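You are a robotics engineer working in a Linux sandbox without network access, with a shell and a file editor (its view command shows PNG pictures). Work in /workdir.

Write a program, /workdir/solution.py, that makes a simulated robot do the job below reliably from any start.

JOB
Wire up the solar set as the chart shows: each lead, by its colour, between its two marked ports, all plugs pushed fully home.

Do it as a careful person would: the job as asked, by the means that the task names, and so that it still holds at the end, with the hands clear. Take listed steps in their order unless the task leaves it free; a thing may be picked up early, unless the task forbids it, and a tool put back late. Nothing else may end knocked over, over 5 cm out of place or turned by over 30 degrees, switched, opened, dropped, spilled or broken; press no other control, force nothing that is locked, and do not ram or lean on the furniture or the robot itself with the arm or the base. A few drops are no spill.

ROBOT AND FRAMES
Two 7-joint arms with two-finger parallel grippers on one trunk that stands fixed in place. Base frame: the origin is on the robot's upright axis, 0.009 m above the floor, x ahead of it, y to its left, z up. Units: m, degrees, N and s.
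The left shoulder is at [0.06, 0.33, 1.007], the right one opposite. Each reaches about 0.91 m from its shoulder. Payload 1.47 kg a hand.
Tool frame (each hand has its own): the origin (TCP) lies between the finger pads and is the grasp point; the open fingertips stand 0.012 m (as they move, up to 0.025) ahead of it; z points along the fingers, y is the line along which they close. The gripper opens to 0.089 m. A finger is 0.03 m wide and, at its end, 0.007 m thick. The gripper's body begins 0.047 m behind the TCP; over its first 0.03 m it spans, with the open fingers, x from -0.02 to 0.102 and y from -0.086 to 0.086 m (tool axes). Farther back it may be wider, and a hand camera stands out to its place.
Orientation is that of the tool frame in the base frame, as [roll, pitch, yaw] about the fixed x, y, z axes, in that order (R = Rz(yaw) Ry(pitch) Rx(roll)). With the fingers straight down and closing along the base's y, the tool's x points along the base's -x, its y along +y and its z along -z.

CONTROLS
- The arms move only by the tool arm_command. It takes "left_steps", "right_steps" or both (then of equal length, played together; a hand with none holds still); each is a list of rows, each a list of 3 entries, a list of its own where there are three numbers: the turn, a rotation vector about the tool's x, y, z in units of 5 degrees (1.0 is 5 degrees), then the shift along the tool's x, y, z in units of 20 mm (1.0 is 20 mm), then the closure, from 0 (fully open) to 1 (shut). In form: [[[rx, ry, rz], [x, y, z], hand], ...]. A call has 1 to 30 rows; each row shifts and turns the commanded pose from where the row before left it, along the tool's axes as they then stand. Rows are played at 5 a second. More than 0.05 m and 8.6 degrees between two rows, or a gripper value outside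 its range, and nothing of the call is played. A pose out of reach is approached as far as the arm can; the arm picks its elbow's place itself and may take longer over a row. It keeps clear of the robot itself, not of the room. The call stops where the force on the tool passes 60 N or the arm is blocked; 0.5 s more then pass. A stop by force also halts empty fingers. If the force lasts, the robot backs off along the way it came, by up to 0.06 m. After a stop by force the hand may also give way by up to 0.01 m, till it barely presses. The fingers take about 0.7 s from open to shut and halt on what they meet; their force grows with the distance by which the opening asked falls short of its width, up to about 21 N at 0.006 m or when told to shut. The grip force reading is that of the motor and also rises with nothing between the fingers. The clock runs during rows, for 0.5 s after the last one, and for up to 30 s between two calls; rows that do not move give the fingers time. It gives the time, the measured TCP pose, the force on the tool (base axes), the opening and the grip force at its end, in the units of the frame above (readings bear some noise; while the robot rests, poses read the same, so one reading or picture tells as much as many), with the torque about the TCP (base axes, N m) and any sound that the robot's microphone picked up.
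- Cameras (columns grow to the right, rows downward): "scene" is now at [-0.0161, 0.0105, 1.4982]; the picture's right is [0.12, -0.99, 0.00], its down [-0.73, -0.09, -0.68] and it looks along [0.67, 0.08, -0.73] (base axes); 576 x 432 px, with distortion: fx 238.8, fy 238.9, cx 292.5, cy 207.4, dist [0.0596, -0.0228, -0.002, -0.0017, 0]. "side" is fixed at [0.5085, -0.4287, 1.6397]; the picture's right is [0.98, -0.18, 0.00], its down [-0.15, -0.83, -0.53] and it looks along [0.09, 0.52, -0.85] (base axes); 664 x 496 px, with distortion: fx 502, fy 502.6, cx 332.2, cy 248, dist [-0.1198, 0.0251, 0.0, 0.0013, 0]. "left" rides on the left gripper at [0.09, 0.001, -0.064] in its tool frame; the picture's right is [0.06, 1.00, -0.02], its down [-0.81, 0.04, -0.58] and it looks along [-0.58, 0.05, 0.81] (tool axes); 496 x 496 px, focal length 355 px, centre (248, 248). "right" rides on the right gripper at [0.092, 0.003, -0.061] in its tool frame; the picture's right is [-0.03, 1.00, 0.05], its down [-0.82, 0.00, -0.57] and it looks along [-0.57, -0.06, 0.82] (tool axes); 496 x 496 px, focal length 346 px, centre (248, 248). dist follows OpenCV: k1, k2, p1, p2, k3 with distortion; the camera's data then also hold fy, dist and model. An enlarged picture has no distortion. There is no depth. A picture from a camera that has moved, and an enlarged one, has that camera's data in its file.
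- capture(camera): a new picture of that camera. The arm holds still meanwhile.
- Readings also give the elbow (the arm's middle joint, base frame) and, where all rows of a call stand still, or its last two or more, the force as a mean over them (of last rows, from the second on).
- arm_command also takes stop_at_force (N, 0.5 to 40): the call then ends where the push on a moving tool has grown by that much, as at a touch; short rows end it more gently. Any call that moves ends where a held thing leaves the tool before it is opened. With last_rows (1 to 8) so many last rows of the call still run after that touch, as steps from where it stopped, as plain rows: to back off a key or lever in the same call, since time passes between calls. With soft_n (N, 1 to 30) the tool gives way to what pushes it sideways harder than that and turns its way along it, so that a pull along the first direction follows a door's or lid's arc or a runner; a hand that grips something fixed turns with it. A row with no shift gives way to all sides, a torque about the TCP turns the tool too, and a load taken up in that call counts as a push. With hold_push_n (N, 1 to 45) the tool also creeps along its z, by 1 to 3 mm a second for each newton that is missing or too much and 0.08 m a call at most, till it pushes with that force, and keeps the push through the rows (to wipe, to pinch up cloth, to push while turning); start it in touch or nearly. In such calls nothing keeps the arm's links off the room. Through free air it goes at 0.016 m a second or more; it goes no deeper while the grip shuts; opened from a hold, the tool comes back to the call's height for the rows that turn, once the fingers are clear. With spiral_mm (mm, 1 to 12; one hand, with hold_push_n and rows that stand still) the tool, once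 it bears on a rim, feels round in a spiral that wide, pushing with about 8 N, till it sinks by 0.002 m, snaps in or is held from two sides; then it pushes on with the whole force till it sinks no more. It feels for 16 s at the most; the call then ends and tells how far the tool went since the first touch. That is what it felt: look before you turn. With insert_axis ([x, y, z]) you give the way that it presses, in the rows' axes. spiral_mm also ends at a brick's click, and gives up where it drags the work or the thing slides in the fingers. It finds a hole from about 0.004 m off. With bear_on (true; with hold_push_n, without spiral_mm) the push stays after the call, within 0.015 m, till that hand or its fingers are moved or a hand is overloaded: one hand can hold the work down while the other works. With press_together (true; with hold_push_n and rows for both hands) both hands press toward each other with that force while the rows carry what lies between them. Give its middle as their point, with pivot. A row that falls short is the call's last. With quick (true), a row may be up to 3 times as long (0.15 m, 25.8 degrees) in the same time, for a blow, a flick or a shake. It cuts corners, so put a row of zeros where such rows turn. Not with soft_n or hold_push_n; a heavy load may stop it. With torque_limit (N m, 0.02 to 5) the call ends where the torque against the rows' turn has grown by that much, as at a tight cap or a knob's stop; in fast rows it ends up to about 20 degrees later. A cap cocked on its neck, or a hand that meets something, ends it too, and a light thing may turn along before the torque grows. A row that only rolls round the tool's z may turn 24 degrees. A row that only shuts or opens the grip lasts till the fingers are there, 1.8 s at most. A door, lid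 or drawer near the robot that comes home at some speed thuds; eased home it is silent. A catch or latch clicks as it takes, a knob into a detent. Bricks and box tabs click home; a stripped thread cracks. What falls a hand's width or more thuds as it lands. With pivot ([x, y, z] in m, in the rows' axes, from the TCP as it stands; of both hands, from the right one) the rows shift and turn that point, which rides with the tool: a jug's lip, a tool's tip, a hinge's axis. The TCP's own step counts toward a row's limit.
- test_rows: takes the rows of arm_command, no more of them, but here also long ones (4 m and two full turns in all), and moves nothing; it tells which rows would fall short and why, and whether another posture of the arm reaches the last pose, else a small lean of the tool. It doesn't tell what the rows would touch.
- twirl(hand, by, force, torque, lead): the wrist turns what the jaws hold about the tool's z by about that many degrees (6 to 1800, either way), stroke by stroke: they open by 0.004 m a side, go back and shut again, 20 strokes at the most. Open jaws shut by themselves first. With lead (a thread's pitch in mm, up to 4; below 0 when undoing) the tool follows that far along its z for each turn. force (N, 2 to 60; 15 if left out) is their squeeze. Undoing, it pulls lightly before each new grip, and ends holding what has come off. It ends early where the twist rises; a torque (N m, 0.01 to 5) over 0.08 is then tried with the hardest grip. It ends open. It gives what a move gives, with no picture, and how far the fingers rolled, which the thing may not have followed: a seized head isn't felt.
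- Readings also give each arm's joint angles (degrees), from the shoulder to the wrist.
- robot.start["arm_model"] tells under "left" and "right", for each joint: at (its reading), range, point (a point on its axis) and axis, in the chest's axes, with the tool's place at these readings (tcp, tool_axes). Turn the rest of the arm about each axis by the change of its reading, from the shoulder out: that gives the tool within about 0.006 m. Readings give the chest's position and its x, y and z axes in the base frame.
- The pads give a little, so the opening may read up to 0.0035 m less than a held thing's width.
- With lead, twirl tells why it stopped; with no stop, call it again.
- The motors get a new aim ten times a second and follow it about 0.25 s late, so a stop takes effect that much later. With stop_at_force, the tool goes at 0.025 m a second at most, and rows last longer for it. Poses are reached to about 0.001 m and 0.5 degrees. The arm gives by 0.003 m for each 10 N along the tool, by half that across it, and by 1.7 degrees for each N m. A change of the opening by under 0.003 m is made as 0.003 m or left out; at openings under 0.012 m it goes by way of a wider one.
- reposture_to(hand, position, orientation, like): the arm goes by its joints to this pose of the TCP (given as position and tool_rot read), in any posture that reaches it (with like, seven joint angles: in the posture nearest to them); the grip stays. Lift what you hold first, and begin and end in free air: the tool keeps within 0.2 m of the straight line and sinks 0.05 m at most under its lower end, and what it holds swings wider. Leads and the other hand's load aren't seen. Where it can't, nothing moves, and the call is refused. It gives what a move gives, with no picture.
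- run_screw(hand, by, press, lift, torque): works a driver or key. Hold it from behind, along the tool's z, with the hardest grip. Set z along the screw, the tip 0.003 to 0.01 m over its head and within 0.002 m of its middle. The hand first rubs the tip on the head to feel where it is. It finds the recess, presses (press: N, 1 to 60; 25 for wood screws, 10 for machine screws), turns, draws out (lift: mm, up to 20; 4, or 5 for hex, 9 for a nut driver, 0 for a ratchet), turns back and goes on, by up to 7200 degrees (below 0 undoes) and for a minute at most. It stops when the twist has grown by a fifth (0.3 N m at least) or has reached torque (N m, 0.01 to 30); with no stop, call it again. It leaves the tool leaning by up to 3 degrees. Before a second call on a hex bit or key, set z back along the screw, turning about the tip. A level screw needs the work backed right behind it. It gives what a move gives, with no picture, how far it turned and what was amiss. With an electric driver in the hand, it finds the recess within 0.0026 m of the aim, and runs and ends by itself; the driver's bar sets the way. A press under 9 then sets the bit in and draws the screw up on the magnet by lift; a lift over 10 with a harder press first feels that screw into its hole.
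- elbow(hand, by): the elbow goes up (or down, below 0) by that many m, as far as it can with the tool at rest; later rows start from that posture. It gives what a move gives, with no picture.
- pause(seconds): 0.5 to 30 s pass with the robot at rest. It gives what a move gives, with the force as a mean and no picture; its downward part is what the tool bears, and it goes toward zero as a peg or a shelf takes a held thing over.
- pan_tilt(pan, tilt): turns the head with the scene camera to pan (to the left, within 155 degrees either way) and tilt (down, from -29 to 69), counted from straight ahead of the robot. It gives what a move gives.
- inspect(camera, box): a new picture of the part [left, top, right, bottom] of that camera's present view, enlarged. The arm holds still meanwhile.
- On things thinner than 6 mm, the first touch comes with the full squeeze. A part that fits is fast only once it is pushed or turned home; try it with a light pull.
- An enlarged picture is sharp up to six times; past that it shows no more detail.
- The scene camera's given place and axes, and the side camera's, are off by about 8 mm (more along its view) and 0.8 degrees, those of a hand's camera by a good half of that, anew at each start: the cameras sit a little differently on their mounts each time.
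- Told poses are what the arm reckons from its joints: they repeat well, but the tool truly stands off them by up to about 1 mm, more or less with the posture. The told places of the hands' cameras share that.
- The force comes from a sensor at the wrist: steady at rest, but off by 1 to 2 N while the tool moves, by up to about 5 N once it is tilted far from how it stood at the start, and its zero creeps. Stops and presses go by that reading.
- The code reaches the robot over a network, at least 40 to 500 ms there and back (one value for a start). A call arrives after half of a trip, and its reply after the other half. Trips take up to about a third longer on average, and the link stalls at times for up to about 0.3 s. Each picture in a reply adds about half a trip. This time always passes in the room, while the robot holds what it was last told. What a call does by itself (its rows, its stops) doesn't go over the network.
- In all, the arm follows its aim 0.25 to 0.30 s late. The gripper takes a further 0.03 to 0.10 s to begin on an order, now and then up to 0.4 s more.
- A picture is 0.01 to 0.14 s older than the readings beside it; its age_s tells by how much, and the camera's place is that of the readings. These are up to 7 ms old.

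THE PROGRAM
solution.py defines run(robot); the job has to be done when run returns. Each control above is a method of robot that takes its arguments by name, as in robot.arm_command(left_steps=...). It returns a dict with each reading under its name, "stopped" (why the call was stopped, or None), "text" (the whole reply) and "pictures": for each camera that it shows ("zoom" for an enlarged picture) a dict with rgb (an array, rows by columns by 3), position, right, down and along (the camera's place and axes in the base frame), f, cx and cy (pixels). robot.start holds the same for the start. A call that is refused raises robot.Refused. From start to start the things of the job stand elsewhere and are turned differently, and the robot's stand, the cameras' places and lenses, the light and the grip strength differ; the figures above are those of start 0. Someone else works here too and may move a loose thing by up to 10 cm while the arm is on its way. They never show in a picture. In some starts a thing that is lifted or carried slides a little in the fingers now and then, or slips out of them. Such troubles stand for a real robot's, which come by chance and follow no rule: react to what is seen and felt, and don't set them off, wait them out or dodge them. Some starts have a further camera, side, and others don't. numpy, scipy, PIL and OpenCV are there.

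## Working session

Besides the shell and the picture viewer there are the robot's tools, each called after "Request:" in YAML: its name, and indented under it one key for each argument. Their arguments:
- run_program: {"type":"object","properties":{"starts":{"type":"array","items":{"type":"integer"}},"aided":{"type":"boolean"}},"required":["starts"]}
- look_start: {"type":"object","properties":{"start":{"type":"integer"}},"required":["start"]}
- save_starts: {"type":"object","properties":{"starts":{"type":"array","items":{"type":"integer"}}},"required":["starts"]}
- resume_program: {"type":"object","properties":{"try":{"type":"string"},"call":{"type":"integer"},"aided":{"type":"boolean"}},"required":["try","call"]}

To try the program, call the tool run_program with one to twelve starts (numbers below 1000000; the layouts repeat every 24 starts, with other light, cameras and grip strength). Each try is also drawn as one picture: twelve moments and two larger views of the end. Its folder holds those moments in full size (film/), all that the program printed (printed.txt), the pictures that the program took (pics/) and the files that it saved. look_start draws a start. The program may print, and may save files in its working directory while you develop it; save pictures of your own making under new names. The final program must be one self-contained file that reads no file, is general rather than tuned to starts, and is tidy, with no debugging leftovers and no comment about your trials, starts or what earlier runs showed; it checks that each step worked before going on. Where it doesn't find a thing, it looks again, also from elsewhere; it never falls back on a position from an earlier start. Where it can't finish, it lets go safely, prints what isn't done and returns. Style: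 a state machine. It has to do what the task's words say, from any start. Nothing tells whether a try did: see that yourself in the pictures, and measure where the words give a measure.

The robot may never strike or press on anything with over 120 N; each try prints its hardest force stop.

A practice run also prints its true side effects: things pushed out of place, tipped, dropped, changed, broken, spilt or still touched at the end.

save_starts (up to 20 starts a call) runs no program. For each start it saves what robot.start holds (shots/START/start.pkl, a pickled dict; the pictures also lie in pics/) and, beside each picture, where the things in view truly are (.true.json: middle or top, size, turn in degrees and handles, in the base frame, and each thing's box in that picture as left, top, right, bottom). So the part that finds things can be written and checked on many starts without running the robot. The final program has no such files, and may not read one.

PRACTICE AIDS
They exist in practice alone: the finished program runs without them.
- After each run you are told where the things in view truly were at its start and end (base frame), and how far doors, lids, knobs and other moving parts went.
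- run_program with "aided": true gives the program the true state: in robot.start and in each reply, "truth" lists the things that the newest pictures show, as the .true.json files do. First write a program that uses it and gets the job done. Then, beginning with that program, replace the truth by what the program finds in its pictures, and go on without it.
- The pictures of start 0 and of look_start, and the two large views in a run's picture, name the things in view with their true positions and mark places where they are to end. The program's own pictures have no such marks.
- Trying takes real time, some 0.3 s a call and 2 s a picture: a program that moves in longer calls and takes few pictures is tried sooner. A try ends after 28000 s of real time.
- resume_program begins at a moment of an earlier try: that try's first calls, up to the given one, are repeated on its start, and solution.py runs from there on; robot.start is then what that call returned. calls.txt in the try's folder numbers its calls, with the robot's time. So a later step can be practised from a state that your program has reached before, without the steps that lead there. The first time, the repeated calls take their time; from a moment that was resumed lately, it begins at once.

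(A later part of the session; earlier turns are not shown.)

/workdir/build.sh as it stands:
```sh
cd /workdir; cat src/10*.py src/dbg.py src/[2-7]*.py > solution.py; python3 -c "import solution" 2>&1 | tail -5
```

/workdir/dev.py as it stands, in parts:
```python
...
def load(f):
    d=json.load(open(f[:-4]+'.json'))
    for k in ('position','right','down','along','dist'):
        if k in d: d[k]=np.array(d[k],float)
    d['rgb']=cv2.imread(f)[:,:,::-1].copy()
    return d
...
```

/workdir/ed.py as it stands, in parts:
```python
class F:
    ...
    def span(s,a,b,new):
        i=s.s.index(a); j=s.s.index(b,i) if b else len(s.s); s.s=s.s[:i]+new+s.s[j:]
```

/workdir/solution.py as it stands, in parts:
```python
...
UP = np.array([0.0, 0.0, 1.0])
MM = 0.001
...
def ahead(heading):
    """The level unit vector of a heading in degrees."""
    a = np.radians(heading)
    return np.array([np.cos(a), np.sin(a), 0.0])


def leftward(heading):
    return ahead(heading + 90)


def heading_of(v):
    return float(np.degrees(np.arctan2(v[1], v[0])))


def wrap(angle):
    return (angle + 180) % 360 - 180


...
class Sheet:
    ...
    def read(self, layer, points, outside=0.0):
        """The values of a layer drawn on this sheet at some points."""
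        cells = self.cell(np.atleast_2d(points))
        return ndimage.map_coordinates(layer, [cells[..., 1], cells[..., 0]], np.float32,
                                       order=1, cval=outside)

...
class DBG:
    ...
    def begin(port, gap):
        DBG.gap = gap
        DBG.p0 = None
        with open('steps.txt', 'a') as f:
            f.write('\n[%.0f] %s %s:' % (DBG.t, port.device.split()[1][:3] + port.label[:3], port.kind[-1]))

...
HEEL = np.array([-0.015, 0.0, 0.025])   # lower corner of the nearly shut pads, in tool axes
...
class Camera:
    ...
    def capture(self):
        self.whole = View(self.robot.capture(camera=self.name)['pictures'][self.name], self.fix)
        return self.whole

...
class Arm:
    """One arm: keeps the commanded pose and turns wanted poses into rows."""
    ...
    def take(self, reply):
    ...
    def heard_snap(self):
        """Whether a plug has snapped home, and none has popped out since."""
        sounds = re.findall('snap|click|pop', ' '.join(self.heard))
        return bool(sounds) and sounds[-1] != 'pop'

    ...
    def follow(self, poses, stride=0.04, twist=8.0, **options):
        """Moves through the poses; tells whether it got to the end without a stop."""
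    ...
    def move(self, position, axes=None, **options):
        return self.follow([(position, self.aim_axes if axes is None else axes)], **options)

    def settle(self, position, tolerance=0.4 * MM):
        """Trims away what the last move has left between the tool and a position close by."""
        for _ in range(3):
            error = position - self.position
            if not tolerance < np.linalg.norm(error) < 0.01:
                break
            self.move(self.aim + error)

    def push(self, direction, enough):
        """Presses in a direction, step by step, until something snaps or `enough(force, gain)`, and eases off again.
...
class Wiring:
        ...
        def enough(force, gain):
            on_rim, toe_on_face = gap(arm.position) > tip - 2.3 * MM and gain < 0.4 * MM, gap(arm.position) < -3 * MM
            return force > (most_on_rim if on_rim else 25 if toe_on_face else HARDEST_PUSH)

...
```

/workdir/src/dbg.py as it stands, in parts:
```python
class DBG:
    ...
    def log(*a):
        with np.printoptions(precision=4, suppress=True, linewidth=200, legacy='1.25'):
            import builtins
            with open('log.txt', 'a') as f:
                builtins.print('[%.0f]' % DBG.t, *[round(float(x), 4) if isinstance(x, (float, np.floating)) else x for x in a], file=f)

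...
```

View /tmp/m.png

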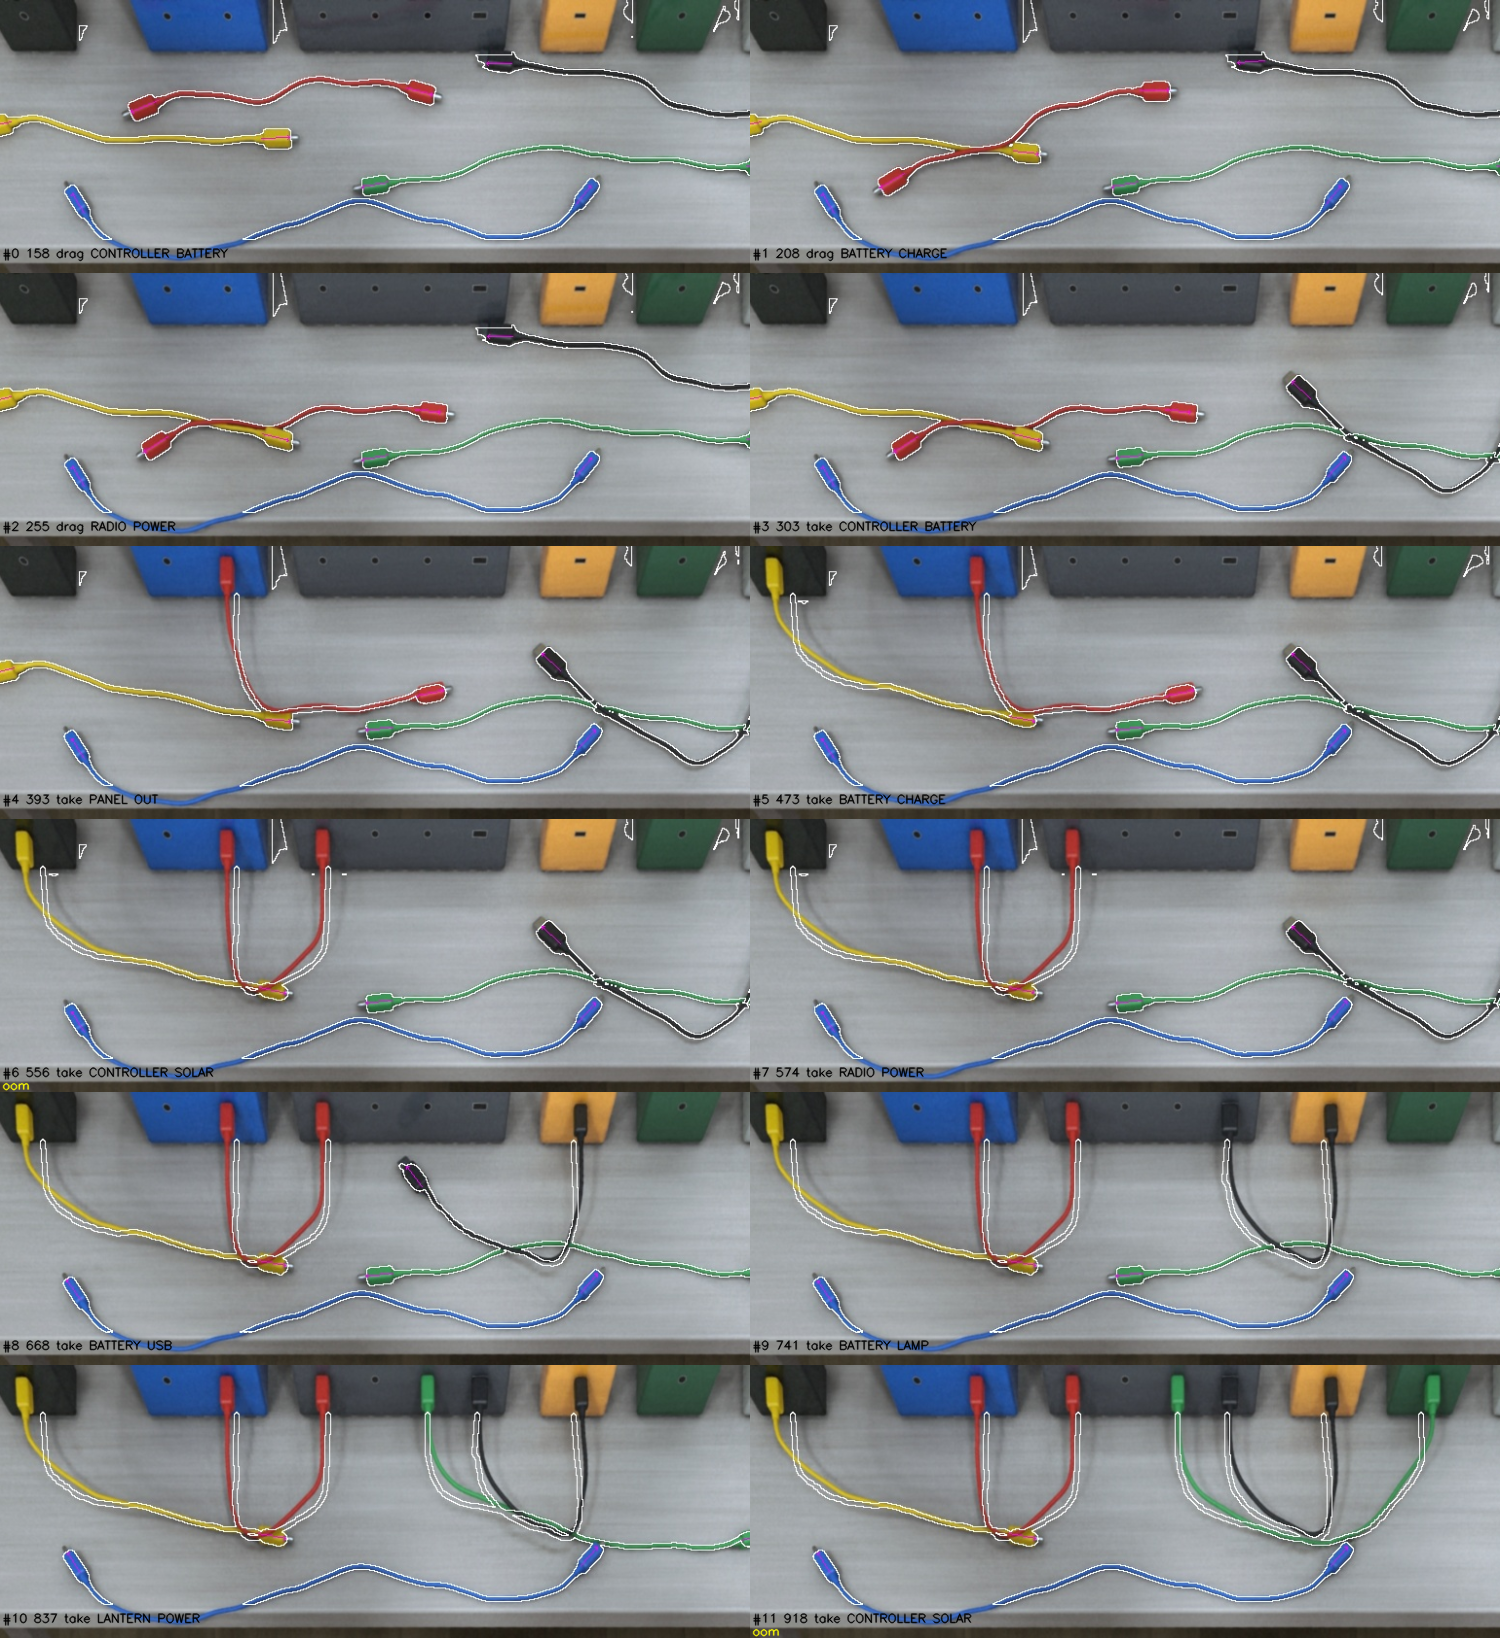

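```bash
cd /workdir && ls runs | tr '\n' ' '; echo; grep -h MSG runs/032_start65/log.txt runs/032_start66/log.txt | cut -c1-330 | sed -n '1,2p;5,9p'; grep -h "bad width\|STOP" runs/032_start6[56]/log.txt | cut -c1-200; for s in 53 56; do grep -A22 "take_plug ('SOLAR PANEL" runs/032_start$s/log.txt | grep "take_plug\|hold\|aside\|push \|pushed\|touch" | sed 's/^\[[0-9]*\] //' | tr '\n' ';' | cut -c1-2200; echo; grep "adjust.*OUT" runs/032_start$s/log.txt; grep PANOUT runs/032_start$s/steps.txt; done
```

```text
003_start0 004_start0 005_start0 006_start0 007_start0 008_start0 009_start0 009_start18 009_start19 009_start3 009_start5 009_start8 010_start0 010_start11 010_start13 010_start18 010_start19 011_start0 011_start13 011_start5 012_start0 012_start13 012_start5 013_start1 013_start13 013_start18 013_start2 013_start3 013_start4 013_start6 013_start7 013_start8 014_start6 015_start0 015_start13 015_start18 015_start5 016_start0 017_start0 017_start13 017_start18 017_start5 018_start13 019_start25 019_start27 019_start29 019_start31 019_start33 019_start36 020_start25 020_start29 020_start36 020_start38 021_start39 021_start43 021_start44 021_start45 021_start46 021_start47 022_start43 023_start44 024_start39 025_start39 026_start44 027_start44 028_start44 030_start46 031_start44 031_start49 031_start55 031_start57 031_start60 031_start63 032_start50 032_start51 032_start52 032_start53 032_start56 032_start58 032_start64 032_start65 032_start66 
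[1177] MSG right ['right hand out of reach, approached as far as the arm can: row 4 (row 4: the arm is stretched; short by 0.005 m and 0.0 degrees)'] [0.6686 0.0511 0.8234] [-0.1 -0.5 -1.6] 0.0129
[1182] MSG right ['right hand out of reach, approached as far as the arm can: row 1 (row 1: the arm is stretched; short by 0.003 m and 0.0 degrees)'] [0.6727 0.0488 0.8234] [-0.3 -1.  -1. ] 0.0129
[1193] MSG right ['right hand out of reach, approached as far as the arm can: row 1 (row 1: the arm is stretched; short by 0.003 m and 0.0 degrees)'] [0.6745 0.0487 0.8047] [-0.5 -0.5 -1.3] 0.0129
[1194] MSG right ['right hand out of reach, approached as far as the arm can: row 1 (row 1: the arm is stretched; short by 0.003 m and 0.0 degrees)'] [0.6753 0.0477 0.8054] [-0.7 -0.1 -0.6] 0.0129
[1214] MSG right ['right hand out of reach, approached as far as the arm can: row 1 (row 1: the arm is stretched; short by 0.005 m and 0.0 degrees)'] [0.6761 0.0487 0.8017] [-0.9 -0.3 -1. ] 0.0129
[1217] MSG right ['right hand out of reach, approached as far as the arm can: row 1 (row 1: the arm is stretched; short by 0.003 m and 0.0 degrees)'] [0.6755 0.0502 0.8006] [-0.4  0.  -1.1] 0.0129
[1240] MSG right ['right hand out of reach, approached as far as the arm can: row 2 (row 2: the arm is stretched; short by 0.004 m and 0.0 degrees)'] [0.6775 0.0493 0.8043] [-0.5 -0.5 -1.1] 0.0129
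[1683] STOP {'stop_at_force': 8} [0.6613 0.2734 0.8221] [ 2.3  3.4 -1.8] stopped in row 12 (left hand): the force on the tool changed by as muc
[1687] STOP {'stop_at_force': 8} [0.6505 0.2803 0.8259] [ 4.4  4.3 -2.4] stopped in row 2 (left hand): the force on the tool changed by as much
[1690] STOP {'stop_at_force': 5} [0.6523 0.2793 0.7933] [1.6 2.4 0.6] stopped in row 2 (left hand): the force on the tool changed by as much
[1753] STOP {'stop_at_force': 7} [0.6099 0.2915 0.7869] [ 2.4  0.3 -0.6] stopped in row 2 (left hand): the force on the tool changed by as much
[599] bad width 0.0144
[989] bad width 0.0029
[1175] STOP {'stop_at_force': 7} [ 0.2597 -0.6051  0.7935] [ 2.3 -0.9 -1.5] stopped in row 2 (right hand): the force on the tool changed by as muc
>> take_plug ('SOLAR PANEL OUT', 'right');touch 0.1875 0.7324 [-0.6  1.5 -0.3] True;hold -1.5 0.012 0.2646 2;hold -0.0 0.012 -0.0354 2;aside round -0.02 -0.48 -0.0354;push [-18.1   2.3   2.7] [];pushed 7.9796 [];hold -0.15 0.012 -0.4867 -2;push [-14.2   2.2   0.8] [];pushed 7.2241 [];hold 0.3 0.012 -0.3349 -2;push [-13.5   1.4   2.2] [];pushed 8.0638 [];hold -0.15 0.012 -0.4858 0;push [-21.7   3.6   1.4] [];pushed 7.2299 [];hold -0.0 0.012 -0.6358 -2;push [-11.6   3.9   1.3] [];pushed 8.712 [];>> take_plug ('SOLAR PANEL OUT', 'right');touch 0.0002 0.7324 [0.5 1.8 0.8] True;hold -0.15 0.0112 -0.3386 0;hold 0.0 0.0112 -0.0386 0;aside round 0.28 -0.26 -0.0386;push [-19.4   6.4   2.8] [];pushed 8.9714 [];hold -0.15 0.0112 -0.3377 0;push [-13.5   4.2   1.7] [];pushed 8.8614 [];hold 0.3 0.0112 -0.3413 0;push [-11.7   3.3   2.1] [];pushed 8.5364 [];hold 0.15 0.0112 -0.6417 0;push [-11.4   3.1   0.5] [];pushed 7.3633 [];hold -0.3 0.0112 -0.6381 0;push [-25.5   8.4   1.8] [];pushed 8.7451 [];>> take_plug ('SOLAR PANEL OUT', 'right');touch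 -0.2245 0.7322 [0.7 1.  1.5] True;hold 0.6 0.0112 -0.6384 0;hold -0.15 0.0112 -1.2383 0;aside round -0.42 -0.76 -1.2383;push [-31.3  12.7   2.2] [];pushed 8.5152 [];hold 0.3 0.0112 -1.3883 0;push [-38.5   5.    3.1] ['heard: snap'];pushed -4.1396 ['heard: snap'];

[88] adjust right [ 1.7  2.  -0.7 -1.3 -4.9 -0.4] miss 0.12 0.41 OUT [ 0.847  -0.1005  0.769 ]
[1049] adjust right [ 2.5  1.2 -1.  -5.  -7.7 -0.9] miss 0.11 0.30 OUT [ 0.8469 -0.1007  0.7693]
[594] PANOUT d: 7.9/6N(0,0) 7.8/8N(0,0) 7.8/11N(0,0) 8.0/16N(1,-0)
[609] PANOUT d: 8.1/3N(0,0) 7.4/7N(1,-0) 7.4/9N(1,-1) 7.2/13N(1,-1)
[624] PANOUT d: 8.0/4N(0,0) 8.1/8N(-0,-0) 8.1/12N(-0,0)
[637] PANOUT d: 8.4/5N(0,0) 8.1/8N(0,-1) 7.7/9N(0,-2) 7.3/14N(1,-2) 7.2/20N(1,-2)
[654] PANOUT d: 8.9/5N(0,0) 8.8/9N(0,0) 8.7/12N(2,-0)
[888] PANOUT d: 8.8/6N(0,0) 8.8/9N(0,0) 9.1/12N(1,-0) 9.1/15N(2,0) 9.0/20N(2,0)
[903] PANOUT d: 8.9/7N(0,0) 8.9/9N(1,-0) 8.9/13N(1,0)
[914] PANOUT d: 8.4/5N(0,0) 8.5/9N(0,-0) 8.5/11N(1,-1)
[928] PANOUT d: 8.1/3N(0,0) 7.4/7N(0,-1) 7.4/11N(0,-0)
[939] PANOUT d: 8.8/5N(0,0) 8.6/9N(0,0) 8.8/11N(2,-0) 8.7/15N(2,-0) 8.6/20N(2,-0) 8.7/26N(2,-1)
[1080] PANOUT d: 8.6/7N(0,0) 8.7/9N(0,0) 8.6/13N(1,-0) 8.7/17N(1,-0) 8.5/21N(1,-0) 8.5/26N(1,-0) 8.7/31N(2,-1) 8.5/33N(2,-0)
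[1101] PANOUT d: 7.9/4N(0,0) 7.4/6N(0,-0) 6.9/9N(0,-1) 5.8/10N(0,-2) 5.5/14N(-0,-2) 4.6/17N(0,-2) 4.0/21N(0,-2) 3.5/24N(0,-2) 3.3/31N(0,-2) 3.2/34N(1,-2) 3.3/35N(1,-2) 2.9/39N(1,-1) -4.1/34N(0,4)*
>> take_plug ('SOLAR PANEL OUT', 'right');touch -0.1186 0.737 [0.4 0.3 0.2] True;hold -0.3 0.0129 0.1855 2;hold -0.45 0.0129 0.6338 -2;aside round 0.1 -1.08 0.6338;push [-17.    6.2   2.7] [];pushed 7.7513 [];hold 0.0 0.0129 0.6338 2;push [-11.1   4.3   0.5] [];pushed 7.6227 [];hold 0.15 0.0129 0.9336 2;push [-13.8   4.2   4.1] [];pushed 7.702 [];hold -0.15 0.0129 0.9346 2;push [-10.3   4.2   0.6] [];pushed 7.6866 [];hold -0.15 0.0129 0.7847 2;push [-10.9   5.6   1.1] [];pushed 9.4812 [];>> take_plug ('SOLAR PANEL OUT', 'right');touch -0.0816 0.737 [0.1 0.5 0.8] True;hold -0.3 0.0129 0.337 2;hold -0.0 0.0129 0.637 2;aside round -0.02 -0.7 0.637;push [-18.9   5.3   4.4] [];pushed 7.3697 [];hold 0.3 0.0129 0.4881 -2;push [-11.6   3.9   3.4] [];pushed 8.7147 [];hold -0.3 0.0129 1.0884 2;push [-12.    3.7   3.4] [];pushed 7.8242 [];hold -0.3 0.0129 0.6384 2;push [-13.7   3.3   4.3] [];pushed 9.3679 [];hold 0.15 0.0129 0.1887 -2;push [-29.9   8.4   8.1] [];pushed 8.0169 [];>> take_plug ('SOLAR PANEL OUT', 'left');touch 0.5493 0.7376 [0.2 0.2 1.8] True;hold -1.35 0.0129 2.2147 2;hold -0.15 0.0129 2.2145 2;aside round 0.46 0.24 2.2145;push [-23.8  17.6   4.7] ['heard: snap'];pushed 0.1162 ['heard: snap'];

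[55] adjust right [ 5.   4.8 -3.2  5.1  0.5 -0.1] miss 0.12 0.19 OUT [ 0.7728 -0.1884  0.7752]
[1137] adjust left [-3.9 -3.2  1.4  5.8  3.6  1.1] miss 0.30 0.64 OUT [ 0.7739 -0.1889  0.776 ]
[345] PANOUT d: 7.8/4N(0,0) 7.8/8N(0,-0) 7.7/12N(0,0) 7.8/17N(0,-0)
[359] PANOUT d: 7.8/5N(0,0) 7.8/7N(0,0) 7.6/11N(-0,-1)
[371] PANOUT d: 8.3/6N(0,0) 7.9/9N(1,0) 7.7/13N(1,1)
[381] PANOUT d: 8.2/5N(0,0) 8.0/7N(0,-1) 7.7/11N(0,-1)
[394] PANOUT d: 9.5/5N(0,0) 9.4/9N(0,0) 9.5/12N(2,-1)
[1009] PANOUT d: 7.6/4N(0,0) 7.1/7N(0,-0) 7.3/10N(0,-0) 7.5/14N(0,-1) 7.4/18N(1,-1)
[1021] PANOUT d: 8.7/6N(0,0) 8.7/8N(0,0) 8.7/11N(-0,0)
[1033] PANOUT d: 8.0/5N(0,0) 7.9/8N(0,0) 7.8/12N(0,0)
[1046] PANOUT d: 9.5/6N(0,0) 9.4/9N(0,0) 9.4/13N(0,0)
[1057] PANOUT d: 8.2/4N(0,0) 7.8/6N(0,0) 7.9/10N(0,-0) 8.0/14N(0,-0) 7.9/18N(1,0) 7.9/24N(1,0) 8.0/28N(0,-0)
[1165] PANOUT d: 7.4/7N(0,0) 6.2/10N(1,-0) 5.3/15N(0,-1) 2.9/18N(1,-1) 0.1/18N(1,-1)*
```

```bash
cd /workdir && cat exp/first.py; ls runs/032_start53 | grep -v "^d[0-9]"; ls exp; tail -c 1500 runs/032_start53/printed.txt
```

```text
import re,glob,sys,cv2,numpy as np
im=np.full((420,1500,3),255,np.uint8)
for r in sorted(sum([glob.glob('runs/%s_*'%k) for k in sys.argv[1:]],[])):
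    last=None
    for l in open(r+'/steps.txt'):
        m=re.match(r'\[(\d+)\] (\w+) (\w):(.*)',l)
        if not m: continue
        P=[(float(a),float(b)) for a,b in re.findall(r'(\S+)/(\S+)N',m[4])]
        first=last is None or last[0]!=m[2] or int(m[1])-last[1]>45; last=(m[2],int(m[1]))
        if not first and '*' not in l: continue
        k='dac'.index(m[3]); Q=np.int32([(k*500+(11-g)*33,400-f*10) for g,f in P])
        col=(0,160,0) if '*' in l else (0,0,255)
        cv2.polylines(im,[Q],False,col,1); cv2.circle(im,tuple(map(int,Q[0])),3,col,-1)
for k in range(3):
    for g in range(-2,11,2): cv2.putText(im,str(g),(k*500+(11-g)*33-5,416),0,0.45,(0,0,0))
for f in range(10,40,10): cv2.putText(im,str(f),(0,404-f*10),0,0.45,(0,0,0))
cv2.imwrite('/tmp/m.png',im)
calls.txt
film
film.png
log.txt
pics
ports.pkl
printed.txt
solution.py
steps.txt
base.py
cal.py
col.py
dark.py
ds.py
e1.py
e2.py
edges.py
first.py
held.py
held2.py
kin.py
lay.py
n2.py
n3.py
n4.py
nv.py
peek.py
plan.py
scan.py
see.py
tv.py
widths.py
```

```bash
cd /workdir && cat > exp/tries.py <<'E'
import re,glob,sys,pickle,numpy as np
rows=[]
for r in sorted(sum([glob.glob('runs/%s_*'%k) for k in sys.argv[1:]],[])):
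    try: P=pickle.load(open(r+'/ports.pkl','rb'))
    except Exception: continue
    pts={p[0]:p[2] for p in P['ports']}; cur=None
    for l in open(r+'/log.txt'):
        m=re.search(r">> take_plug \('(.*?)', '(\w+)'",l)
        if m: cur=dict(run=r.split('start')[1],port=m[1],arm=m[2],res=[]); rows.append(cur)
        m=re.search(r'aside (\w+) (\S+) (\S+) (\S+)',l)
        if m: cur['aside']=[float(x) for x in m.groups()[1:]]
        m=re.search(r'\] push \[(.*?)\]',l)
        if m: f=np.array(m[1].split(),float); h=np.radians(P['heading']); cur.setdefault('f',[]).append((round(-f[0]*np.cos(h)-f[1]*np.sin(h)),round(-f[0]*np.sin(h)+f[1]*np.cos(h),1),f[2]))
        m=re.search(r'pushed (\S+) (.*)',l)
        if m:
            cur['res'].append('*' if 'snap' in m[2] else '%.1f'%float(m[1]))
            v=pts[cur['port']]-[0.06,0.33 if cur['arm']=='left' else -0.33,0]
            cur['d']=np.hypot(*v[:2]); cur['a']=np.degrees(np.arctan2(v[1],v[0]))-P['heading']
rows=[r for r in rows if r['res']]
print(len(rows),sum(r['res'][0]=='*' for r in rows))
for r in rows:
    if r['res'][0]!='*': print(r['run'],r['port'][-12:],r['arm'][0],'%.2f %.0f'%(r['d'],r['a']),r.get('aside'),' '.join(r['res']),[float(x) for x in r['f'][0]])
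d=np.array([r['d'] for r in rows]); ok=np.array([r['res'][0]=='*' for r in rows])
for lo in np.arange(0.5,0.9,0.05): s=(d>=lo)&(d<lo+0.05); print('%.2f'%lo,ok[s].sum(),s.sum())
for p in sorted({r['port'] for r in rows}):
    s=np.array([r['port']==p for r in rows]); print(p,ok[s].sum(),s.sum(),np.mean([r['aside'][1] for r in rows if r['port']==p and 'aside' in r]).round(2))
E
python3 exp/tries.py 031 032; grep -h "TRUE" runs/021_start47/log.txt | head -6; grep -h "RADPOW" runs/032_start51/steps.txt runs/032_start65/steps.txt
```

```text
165 129
44  BATTERY FAN r 0.85 34 [0.5, 0.68, 0.7115] 8.7 9.3 8.0 6.5 [12.0, -4.2, 3.7]
44  BATTERY FAN l 0.68 -16 [0.26, 1.4, 1.9491] 6.7 * [12.0, 2.2, 4.3]
49 ANTERN POWER r 0.66 -0 [-0.24, -0.58, -0.2991] 8.3 9.2 7.1 -2.7 [14.0, 0.7, 4.8]
49 ANTERN POWER r 0.66 -0 [-0.16, 3.32, 0.3808] 8.2 7.7 8.1 8.4 -3.2 [14.0, -0.6, 4.1]
49 IN FAN POWER r 0.67 -10 [-1.02, 2.18, -0.5268] 8.7 8.7 8.1 8.0 [11.0, -0.2, 4.3]
49  BATTERY FAN r 0.72 24 [-0.62, -0.58, -0.3357] 8.0 9.0 * [13.0, -3.6, 4.3]
49 IN FAN POWER r 0.67 -10 [-1.16, 1.84, -0.6007] 8.7 7.2 8.6 8.9 -3.8 [10.0, -1.3, 2.9]
55 ROLLER SOLAR l 0.65 -6 [0.06, -0.2, -0.2996] 8.0 8.8 * [12.0, 0.6, 3.8]
55 AR PANEL OUT l 0.65 7 [0.06, 2.32, -0.4137] 6.7 8.0 * [13.0, 0.6, 4.7]
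55 LLER BATTERY l 0.66 -11 [0.3, 1.58, 0.1836] 7.6 8.6 * [12.0, 1.7, 3.2]
55 BATTERY LAMP l 0.72 -26 [-0.18, -0.44, -0.3391] 7.0 8.8 * [12.0, 3.7, 3.3]
55 ANTERN POWER r 0.66 8 [0.14, -0.14, 0.338] 7.4 8.9 8.1 8.2 [13.0, -1.9, 4.9]
55 ANTERN POWER r 0.66 8 [-0.06, -0.1, -0.2218] 8.6 * [11.0, -0.8, 4.2]
55 IN FAN POWER r 0.65 -2 [0.0, -0.68, 0.0] 7.8 8.9 * [11.0, -1.0, 4.0]
57 LLER BATTERY l 0.67 -8 [0.44, -0.24, 0.8644] 7.0 8.3 7.5 8.0 [12.0, 0.4, 3.7]
57 ROLLER SOLAR l 0.66 -3 [-0.06, 0.0, 1.158] 7.0 8.6 * [12.0, 0.7, 3.7]
57 TTERY CHARGE l 0.69 -16 [-0.06, 0.6, 0.4139] 8.0 8.1 7.8 8.2 [11.0, 2.7, 3.7]
57 TTERY CHARGE r 0.81 35 [0.06, 0.18, -0.0757] 7.1 * [14.0, -5.2, 3.6]
57 LLER BATTERY l 0.67 -8 [0.3, -2.74, 1.1562] 8.1 7.4 8.3 8.1 8.2 [14.0, 1.0, 4.0]
60  RADIO POWER r 0.61 7 [0.04, 0.04, -1.4552] 6.1 6.0 6.6 * [13.0, -1.5, 1.8]
51  RADIO POWER r 0.50 12 [0.3, -0.56, -0.0347] 4.8 5.4 6.8 5.4 6.7 [12.0, -0.6, 3.9]
51 AR PANEL OUT r 0.81 53 [-0.4, 1.04, 0.2993] 7.4 7.7 8.5 * [15.0, -8.5, 2.3]
53 AR PANEL OUT r 0.82 51 [-0.02, -0.48, -0.0354] 8.0 7.2 8.1 7.2 8.7 [16.0, -8.5, 2.7]
53 ROLLER SOLAR r 0.71 44 [-0.06, -0.42, -0.5998] 7.1 * [14.0, -6.5, 3.4]
53 AR PANEL OUT r 0.82 51 [0.28, -0.26, -0.0386] 9.0 8.9 8.5 7.4 8.7 [20.0, -5.9, 2.8]
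53 AR PANEL OUT r 0.82 51 [-0.42, -0.76, -1.2383] 8.5 * [33.0, -7.5, 2.2]
53  RADIO POWER r 0.52 11 [-0.12, 0.76, -0.3687] 4.7 * [12.0, -1.3, 4.4]
56 TTERY CHARGE r 0.53 31 [-0.04, 0.04, 0.8998] 7.7 * [14.0, -3.0, 4.4]
56 AR PANEL OUT r 0.73 51 [0.1, -1.08, 0.6338] 7.8 7.6 7.7 7.7 9.5 [17.0, -6.2, 2.7]
56  BATTERY FAN r 0.51 26 [-0.1, -0.12, 0.8295] 7.2 * [15.0, -4.4, 3.7]
56 ROLLER SOLAR r 0.62 43 [0.06, -0.42, 0.1496] 7.2 * [15.0, -4.4, 3.2]
56 AR PANEL OUT r 0.73 51 [-0.02, -0.7, 0.637] 7.4 8.7 7.8 9.4 8.0 [18.0, -8.1, 4.4]
65  RADIO POWER l 0.78 -30 [0.12, 0.8, -0.3347] 5.2 4.3 6.9 4.3 6.5 [15.0, 4.3, 4.1]
65  RADIO POWER r 0.69 23 [0.0, 1.48, -1.05] 5.4 5.9 6.6 6.5 * [22.0, -5.8, 8.7]
65 BATTERY LAMP r 0.76 33 [0.1, -0.68, 0.7896] 16.3 9.6 9.2 11.5 9.9 [0.0, -0.5, 0.6]
65 BATTERY LAMP l 0.72 -20 [-0.1, 0.08, 0.0] 7.0 * [22.0, 5.8, 7.3]
0.50 5 8
0.55 8 8
0.60 28 32
0.65 44 58
0.70 21 27
0.75 7 9
0.80 0 6
0.85 2 2
CABIN FAN POWER 14 17 0.3
CAMP LANTERN POWER 14 18 -0.0
CHARGE CONTROLLER BATTERY 13 16 0.05
CHARGE CONTROLLER SOLAR 11 15 -0.21
HOUSE BATTERY CHARGE 14 17 0.45
HOUSE BATTERY FAN 11 15 -0.07
HOUSE BATTERY LAMP 13 16 0.03
HOUSE BATTERY USB 15 15 0.12
SOLAR PANEL OUT 12 19 -0.15
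WEATHER RADIO POWER 12 17 0.05
[183] RADPOW c: 6.0/6N(0,0) 5.4/8N(0,0) 4.9/12N(-0,-1) 4.8/12N(0,-1)
[196] RADPOW c: 6.3/6N(0,0) 5.8/8N(0,0) 5.4/11N(0,-1)
[207] RADPOW c: 6.7/7N(0,0) 6.8/11N(0,-0)
[217] RADPOW c: 5.8/5N(0,0) 5.4/10N(-0,-0) 5.4/11N(-0,-1)
[226] RADPOW c: 6.5/7N(0,0) 6.7/11N(-0,-0)
[286] RADPOW c: 6.1/6N(0,0) 5.5/8N(-0,0) 4.3/10N(-0,-0) 3.9/13N(0,-0) 2.3/14N(0,-0) 0.4/16N(0,-0)*
[786] RADPOW c: 6.1/6N(0,0) 5.3/9N(-0,0) 5.2/15N(-0,0)
[801] RADPOW c: 6.0/5N(0,0) 4.9/8N(-0,0) 4.4/10N(-0,-0) 4.3/15N(-1,0)
[818] RADPOW c: 7.0/9N(0,0) 6.9/14N(-0,0)
[832] RADPOW c: 5.6/5N(0,0) 4.9/9N(-0,-0) 4.2/10N(-0,-0) 4.3/15N(-0,-0)
[850] RADPOW c: 6.4/7N(0,0) 6.5/9N(-1,-0) 6.5/15N(-1,-1)
[929] RADPOW c: 5.6/7N(0,0) 5.5/11N(-0,0) 5.5/15N(-0,0) 5.4/22N(-0,0)
[946] RADPOW c: 5.9/5N(0,0) 5.8/9N(0,0) 5.9/13N(0,-0)
[958] RADPOW c: 6.5/6N(0,0) 6.4/10N(0,-0) 6.6/14N(1,-1)
[974] RADPOW c: 6.6/6N(0,0) 6.5/10N(0,-0)
[987] RADPOW c: 5.5/5N(0,0) 4.9/9N(0,0) 4.7/12N(0,0) 3.0/11N(1,-0) 1.7/14N(1,-0) 1.4/20N(0,-0) -0.3/20N(0,-0)*
```

```bash
cd /workdir && cat exp/scan.py; cat ed.py; grep -n "" runs/032_start56/calls.txt | sed -n '1,3p' | cut -c1-200; grep -n -B2 -A12 "take_plug ('SOLAR PANEL" runs/032_start56/log.txt | head -20 | cut -c1-140
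```

```text
def run(robot):
    name = min(('left', 'right'), key=lambda n: robot.start[n + '_position'][2])
    arm = Arm.__new__(Arm)
    arm.robot, arm.name, arm.heard, arm.heard_pop, arm.closure = robot, name, [], False, 1.0
    arm.take(robot.pause(seconds=0.5)); arm.aim, arm.aim_axes = arm.position, arm.axes
    h = heading_of(arm.axes[:, 2]); B = np.array([ahead(h), leftward(h), UP]); p0 = arm.position
    def true():
        T = robot.capture(camera=name)['truth']; T = T if isinstance(T, list) else T['things']
        heel = arm.position + arm.axes @ HEEL
        t = min((t for t in T if 'plug' in t['name']), key=lambda t: np.linalg.norm(t['centre'] - heel))
        return '%s %s yaw %.1f %s' % (t['centre'], (B @ (t['centre'] - heel) * 1000).round(1), wrap(t['yaw'] + 90 - h), t['tilt'])
    print(true())
    p0 = p0 - B[0] * 2.4 * MM - B[1] * 1.3 * MM
    arm.move(arm.aim - B[0] * 3 * MM)
    print(arm.position)
    for left, up in ((0, 0), (0, -1), (0, 1), (0, -2), (0, 2), (1, 0), (-1, 0), (0, -3), (0, 3), (2, 0), (-2, 0)):
        b = p0 + (B[1] * left + UP * up) * MM
        arm.settle(b, 0.2 * MM); f0 = arm.force; a = arm.aim; row = []
        for d in (5, 1.5, 1.5):
            arm.move(arm.aim + B[0] * d * MM, stride=1.5 * MM)
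            row.append('%s %s' % ((B @ (arm.position - b) * 1000).round(1), (B @ (f0 - arm.force)).round()))
        arm.move(a, stride=2 * MM)
        print(left, up, ' '.join(row), true()[22:], arm.heard)
class F:
    def __init__(s,n):
        import glob; s.p=glob.glob('/workdir/src/%s*.py'%n)[0]; s.s=open(s.p).read()
    def __enter__(s): return s
    def __exit__(s,*a):
        if a[0] is None: open(s.p,'w').write(s.s)
    def r(s,a,b):
        assert s.s.count(a)==1,(s.s.count(a),a[:70]); s.s=s.s.replace(a,b)
    def span(s,a,b,new):
        i=s.s.index(a); j=s.s.index(b,i) if b else len(s.s); s.s=s.s[:i]+new+s.s[j:]
1:1 3.4 s reposture_to
2:2 6.2 s reposture_to
3:3 6.3 s capture
80-[307] choose [('yellow', 'SOLAR', 'r', 'T', 3.3), ('yellow', 'OUT', 'r', 'T', 0.0), ('blue', 'POWER', 'r', 'T', 15.5), ('blue', 'FAN', 'r
81-[307] >> measure_port 
82:[307] >> take_plug ('SOLAR PANEL OUT', 'right')
83-[325] touch -0.1186 0.737 [0.4 0.3 0.2] True
84-[328] hold -0.3 0.0129 0.1855 2
85-[328] width 0.0129 0.0132 0.0273 1.0 [0.  0.4 0.2] 0.0 0.0 False
86-[328] >> carry_plug 
87-[340] hold -0.45 0.0129 0.6338 -2
88-[340] >> line_up 
89-[340] aside round 0.1 -1.08 0.6338
90-[340] >> push_plug 
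91-[350] push [-17.    6.2   2.7] []
92-[352] pushed 7.7513 []
93-[355] hold 0.0 0.0129 0.6338 2
94-[363] push [-11.1   4.3   0.5] []
--
261-[973] choose [('yellow', 'OUT', 'l', 'T', 0.9), ('yellow', 'OUT', 'r', 'T', 0.0)]
262-[973] >> measure_port 
263:[973] >> take_plug ('SOLAR PANEL OUT', 'right')
264-[992] touch -0.0816 0.737 [0.1 0.5 0.8] True
```

```bash
cd /workdir && awk '$2>338 && $2<351' runs/032_start56/calls.txt; cat > exp/scan2.py <<'E'


def run(robot):
    name = min(('left', 'right'), key=lambda n: robot.start[n + '_position'][2])
    arm = Arm.__new__(Arm)
    arm.robot, arm.name, arm.heard, arm.heard_pop, arm.closure = robot, name, [], False, 1.0
    arm.take(robot.pause(seconds=0.5)); arm.aim, arm.aim_axes = arm.position, arm.axes
    h = heading_of(arm.axes[:, 2]); B = np.array([ahead(h), leftward(h), UP]); p0 = arm.position
    def true():
        T = robot.capture(camera=name)['truth']; T = T if isinstance(T, list) else T['things']
        heel = arm.position + arm.axes @ HEEL
        t = min((t for t in T if 'plug' in t['name']), key=lambda t: np.linalg.norm(t['centre'] - heel))
        return '%s yaw %.1f %s' % ((B @ (t['centre'] - heel) * 1000).round(1), wrap(t['yaw'] + 90 - h), t['tilt'])
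    print(true(), h)
    for left, up in OFFS:
        b = p0 + (B[1] * left + UP * up) * MM
        arm.settle(b, 0.2 * MM); f0 = arm.force; a = arm.aim; row = []
        side = np.zeros(3)
        for d in (4.5, 1.5, 1.5, 1.5):
            arm.move(arm.aim + B[0] * d * MM + side, stride=1.5 * MM)
            f = B @ (arm.force - f0); x = B @ (arm.position - b) * 1000
            side = (f[1] * B[1] + f[2] * B[2]) * 0.4 * MM
            row.append('%.1f,%.1f,%.1f/%.0f,%.1f,%.1f' % (*x, *f))
            if x[0] > 6: break
        arm.move(a, stride=2 * MM)
        print(left, up, ' '.join(row), true(), arm.heard)
OFFS = ((0, 0), (0, -1), (0, 1), (1, 0), (-1, 0), (0, -2), (0, 2), (2, 0), (-2, 0), (0, 0))
E
sh build.sh; cat exp/scan2.py >> solution.py
```

```text
258 338.5 s arm_command
259 339.7 s pause
260 339.9 s inspect
261 340.1 s inspect
262 342.7 s arm_command
263 343.6 s arm_command
264 344.5 s arm_command
265 345.4 s arm_command
266 347.1 s arm_command
267 348.2 s arm_command
268 349.2 s arm_command
269 350.3 s arm_command
```

Request:
resume_program:
  try: "032_start56"
  call: 265
  aided: true

```text
start 56: the program ran to its end; ended at 436 s after 89 calls; force stops 0; side effects: yellow lead a is still touched; picture: runs/033_start56/film.png
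truly, at the start (base frame, m): yellow lead middle [0.575, -0.258, 0.74]; yellow plug middle [0.592, -0.12, 0.743], turned -4.0 degrees; yellow plug middle [0.498, -0.331, 0.743], turned 97.0 degrees; red lead middle [0.602, -0.311, 0.74]; red plug middle [0.711, -0.215, 0.743], turned -45.0 degrees; red plug middle [0.484, -0.396, 0.743], turned 124.0 degrees; blue lead middle [0.385, -0.405, 0.739]; blue plug middle [0.566, -0.184, 0.743], turned -40.0 degrees; blue plug middle [0.191, -0.615, 0.743], turned 138.0 degrees; green lead middle [0.307, -0.583, 0.74]; green plug middle [0.438, -0.437, 0.743], turned -33.0 degrees; green plug middle [0.142, -0.693, 0.743], turned 115.0 degrees; black lead middle [0.364, -0.608, 0.739]; black plug middle [0.437, -0.487, 0.741], turned -18.0 degrees; black plug middle [0.261, -0.71, 0.741], turned 140.0 degrees
truly, at the end (base frame, m): yellow lead middle [0.637, -0.177, 0.755]; yellow plug middle [0.754, -0.173, 0.778], turned -130.0 degrees; yellow plug middle [0.526, -0.253, 0.743], turned 132.0 degrees; red lead middle [0.547, -0.315, 0.768]; red plug middle [0.634, -0.333, 0.776], turned -130.0 degrees; red plug middle [0.573, -0.406, 0.776], turned -130.0 degrees; blue lead middle [0.385, -0.405, 0.739]; blue plug middle [0.566, -0.184, 0.743], turned -40.0 degrees; blue plug middle [0.191, -0.615, 0.743], turned 138.0 degrees; green lead middle [0.307, -0.583, 0.74]; green plug middle [0.438, -0.437, 0.743], turned -33.0 degrees; green plug middle [0.142, -0.693, 0.743], turned 115.0 degrees; black lead middle [0.275, -0.617, 0.741]; black plug middle [0.359, -0.497, 0.741], turned -39.0 degrees; black plug middle [0.235, -0.748, 0.741], turned -172.0 degrees
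[10.1 -0.3  6. ] yaw -0.1 90 -39.884334200560794
0 0 3.2,0.7,-0.1/-3,-0.7,0.4 3.5,0.7,-0.2/-6,-0.7,0.7 3.7,0.7,-0.5/-7,-1.9,0.8 3.8,0.7,-0.4/-8,-1.0,0.2 [10.3 -0.8  6. ] yaw -0.1 90 []
0 -1 3.5,-0.3,0.3/-3,-0.7,0.9 4.3,0.2,0.2/-4,-0.4,0.6 4.4,0.3,0.3/-7,-2.0,0.2 4.5,0.2,0.4/-8,-1.6,0.1 [10.8 -0.5  5.3] yaw -0.1 90 []
0 1 3.0,0.4,-0.7/-3,-0.6,-0.1 3.4,0.6,-1.0/-5,-0.9,-0.5 3.5,0.7,-0.9/-7,-2.1,-0.2 4.0,0.5,-1.4/-10,-2.3,0.1 [11.3 -0.6  6.1] yaw -0.1 90 []
1 0 2.8,1.1,0.7/-3,-1.4,0.6 2.9,1.0,0.8/-5,-1.7,1.4 2.9,0.9,0.9/-6,-0.5,-0.2 3.0,1.0,1.0/-10,-3.1,1.8 [10.6 -0.4  5.4] yaw -0.1 90 []
-1 0 3.4,0.3,0.0/-3,-0.9,0.6 3.6,0.4,-0.1/-5,-0.9,0.0 3.9,0.6,-0.3/-6,-1.2,0.2 4.1,0.6,-0.5/-8,-1.1,0.5 [10.9 -0.3  5.3] yaw -0.1 90 []
0 -2 3.4,0.9,-0.4/-3,-0.6,0.5 3.9,1.0,-0.4/-5,-1.1,0.9 3.9,1.0,-0.3/-7,-2.0,1.5 4.0,1.0,-0.1/-10,-2.2,0.7 [10.4 -0.6  5.2] yaw -0.1 90 []
0 2 2.4,0.8,-0.2/-3,-0.6,0.6 2.4,1.0,-0.1/-7,-2.8,1.4 2.6,0.8,0.0/-8,-1.7,0.0 2.6,0.8,0.1/-11,-2.0,0.5 [10.6  0.1  5.1] yaw -0.1 90 []
2 0 2.9,0.0,-0.4/-4,-2.3,0.8 2.9,-0.1,-0.4/-5,-1.9,0.8 3.1,-0.1,-0.4/-8,-1.8,0.0 3.2,-0.2,-0.3/-9,-1.5,0.1 [11.   0.   5.5] yaw -0.1 90 []
-2 0 3.1,-0.4,-0.9/-3,-0.4,0.4 3.5,0.3,-0.7/-5,-0.3,0.0 4.0,0.5,-0.9/-6,0.0,-0.2 4.4,1.0,-0.9/-7,-0.4,0.2 [10.8 -0.7  5.3] yaw -0.1 90 []
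0 0 3.1,0.6,0.2/-3,-1.2,0.5 3.3,0.8,0.0/-5,-1.5,0.9 3.4,0.9,0.0/-7,-2.1,0.3 3.9,0.6,-0.3/-9,-2.3,0.1 [10.3 -0.5  5.3] yaw -0.1 90 []
```

```bash
cd /workdir && cp -r src /tmp/src_032 && cp -r src src_032 && python3 - <<'E'
from ed import F
with F('20') as f:
    f.span("    def push(self, direction, enough):","    def set_opening",'''    def push(self, direction, enough):
        """Presses in a direction, step by step, until something snaps or `enough(force, gain)`, and eases off again.

        The arm also gives way sideways under the push; each step makes up for that, so that the force stays straight
        and a plug can find its socket. Gives the place that the tool got to."""
        unloaded, slack, axes, last = self.force, self.aim - self.position, self.axes, self.position
        sideways = np.eye(3) - np.outer(direction, direction)
        self.heard.clear()
        going = self.move(self.aim + direction * 5 * MM, stride=1.5 * MM)
        for _ in range(20):
            load, give, snapped = unloaded - self.force, self.aim - self.position - slack, self.heard_snap()
            force = load @ direction
            DBG.step(self, direction, unloaded, give)  # DBG
            if not going or enough(force, (self.position - last) @ direction):
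                break
            last = self.position
            step = 3 * MM if 12 < force < 28 and not snapped else 2 * MM
            relief = -SIDEWAYS_GIVE * sideways @ load
            forecast = (sideways @ give + relief) * step / max(give @ direction, 2.5 * MM)
            going = self.move(self.aim + direction * step + (relief + forecast) * (force > 2),
                              self.aim_axes @ self.axes.T @ axes, stride=1.6 * MM)
            if snapped:
                break
        reached = self.position
        DBG.log('push', self.force - unloaded, self.heard)  # DBG
        self.move(reached + direction * 0.5 * MM, axes, stride=3 * MM)
        return reached

''')
    f.r("FULL_OPENING = 0.089\n","FULL_OPENING = 0.089\nSIDEWAYS_GIVE = 0.25 * MM               # of the arm, for each newton\n")
with F('dbg') as f:
    f.r("def step(arm, d, f0):","def step(arm, d, f0, give):")
    f.r("            f.write(' %.1f/%.0fN(%.0f,%.0f)%s' % (DBG.gap(arm.position) * 1000, (f0 - arm.force) @ d, o @ np.cross(UP, d), o[2], '*' * arm.heard_snap()))",
        "            f.write(' %.1f/%.0fN(%.1f,%.1f|%.0f,%.0f)%s' % (DBG.gap(arm.position) * 1000, (f0 - arm.force) @ d, o @ np.cross(UP, d), o[2], (f0 - arm.force) @ np.cross(UP, d), (f0 - arm.force)[2], '*' * arm.heard_snap()))\n        with open('give.txt', 'a') as f:\n            f.write(' '.join('%.5f' % v for v in (arm.name == 'left', *d, *(f0 - arm.force), *give, *arm.position, *arm.angles)) + '\\n')")
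    f.r("        DBG.p0 = None\n","        DBG.p0 = p0\n"); f.r("def begin(port, gap):","def begin(port, gap, p0=None):")
with F('70') as f:
    f.r("DBG.begin(port, gap)","DBG.begin(port, gap, before)")
E
cat > exp/scan3.py <<'E'


def run(robot):
    name = min(('left', 'right'), key=lambda n: robot.start[n + '_position'][2])
    arm = Arm.__new__(Arm)
    arm.robot, arm.name, arm.heard, arm.heard_pop, arm.closure = robot, name, [], False, 1.0
    arm.take(robot.pause(seconds=0.5)); arm.aim, arm.aim_axes = arm.position, arm.axes
    h = heading_of(arm.axes[:, 2]); B = np.array([ahead(h), leftward(h), UP]); p0 = arm.position
    class P: device = 'A AAA'; label = 'x'; kind = 'd'
    for left, up in OFFS:
        b = p0 + (B[1] * left + UP * up) * MM
        slack = arm.aim - arm.position
        arm.follow([(b - B[0] * 3 * MM + slack, arm.aim_axes), (b + slack, arm.aim_axes)], 0.006)
        arm.settle(b, 0.3 * MM); P.label = ''; P.kind = ['%s %s' % (left, up)]
        gap = lambda p: 11.7 * MM - (p - b) @ B[0]
        DBG.begin(P, gap, b)
        arm.push(B[0], lambda force, gain: force > 11 or gap(arm.position) < 6.5 * MM)
        arm.move(b - B[0] * 6 * MM, stride=2 * MM)
    print(open('steps.txt').read())
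OFFS = ((0, 0), (0, -1), (0, 1), (1, -1), (-1, -1), (0, -2), (0, -3), (-2, -1), (-3, -1), (-1, -2), (-1, 0))
E
sh build.sh; cat exp/scan3.py >> solution.py
```

```text
(no output)
```

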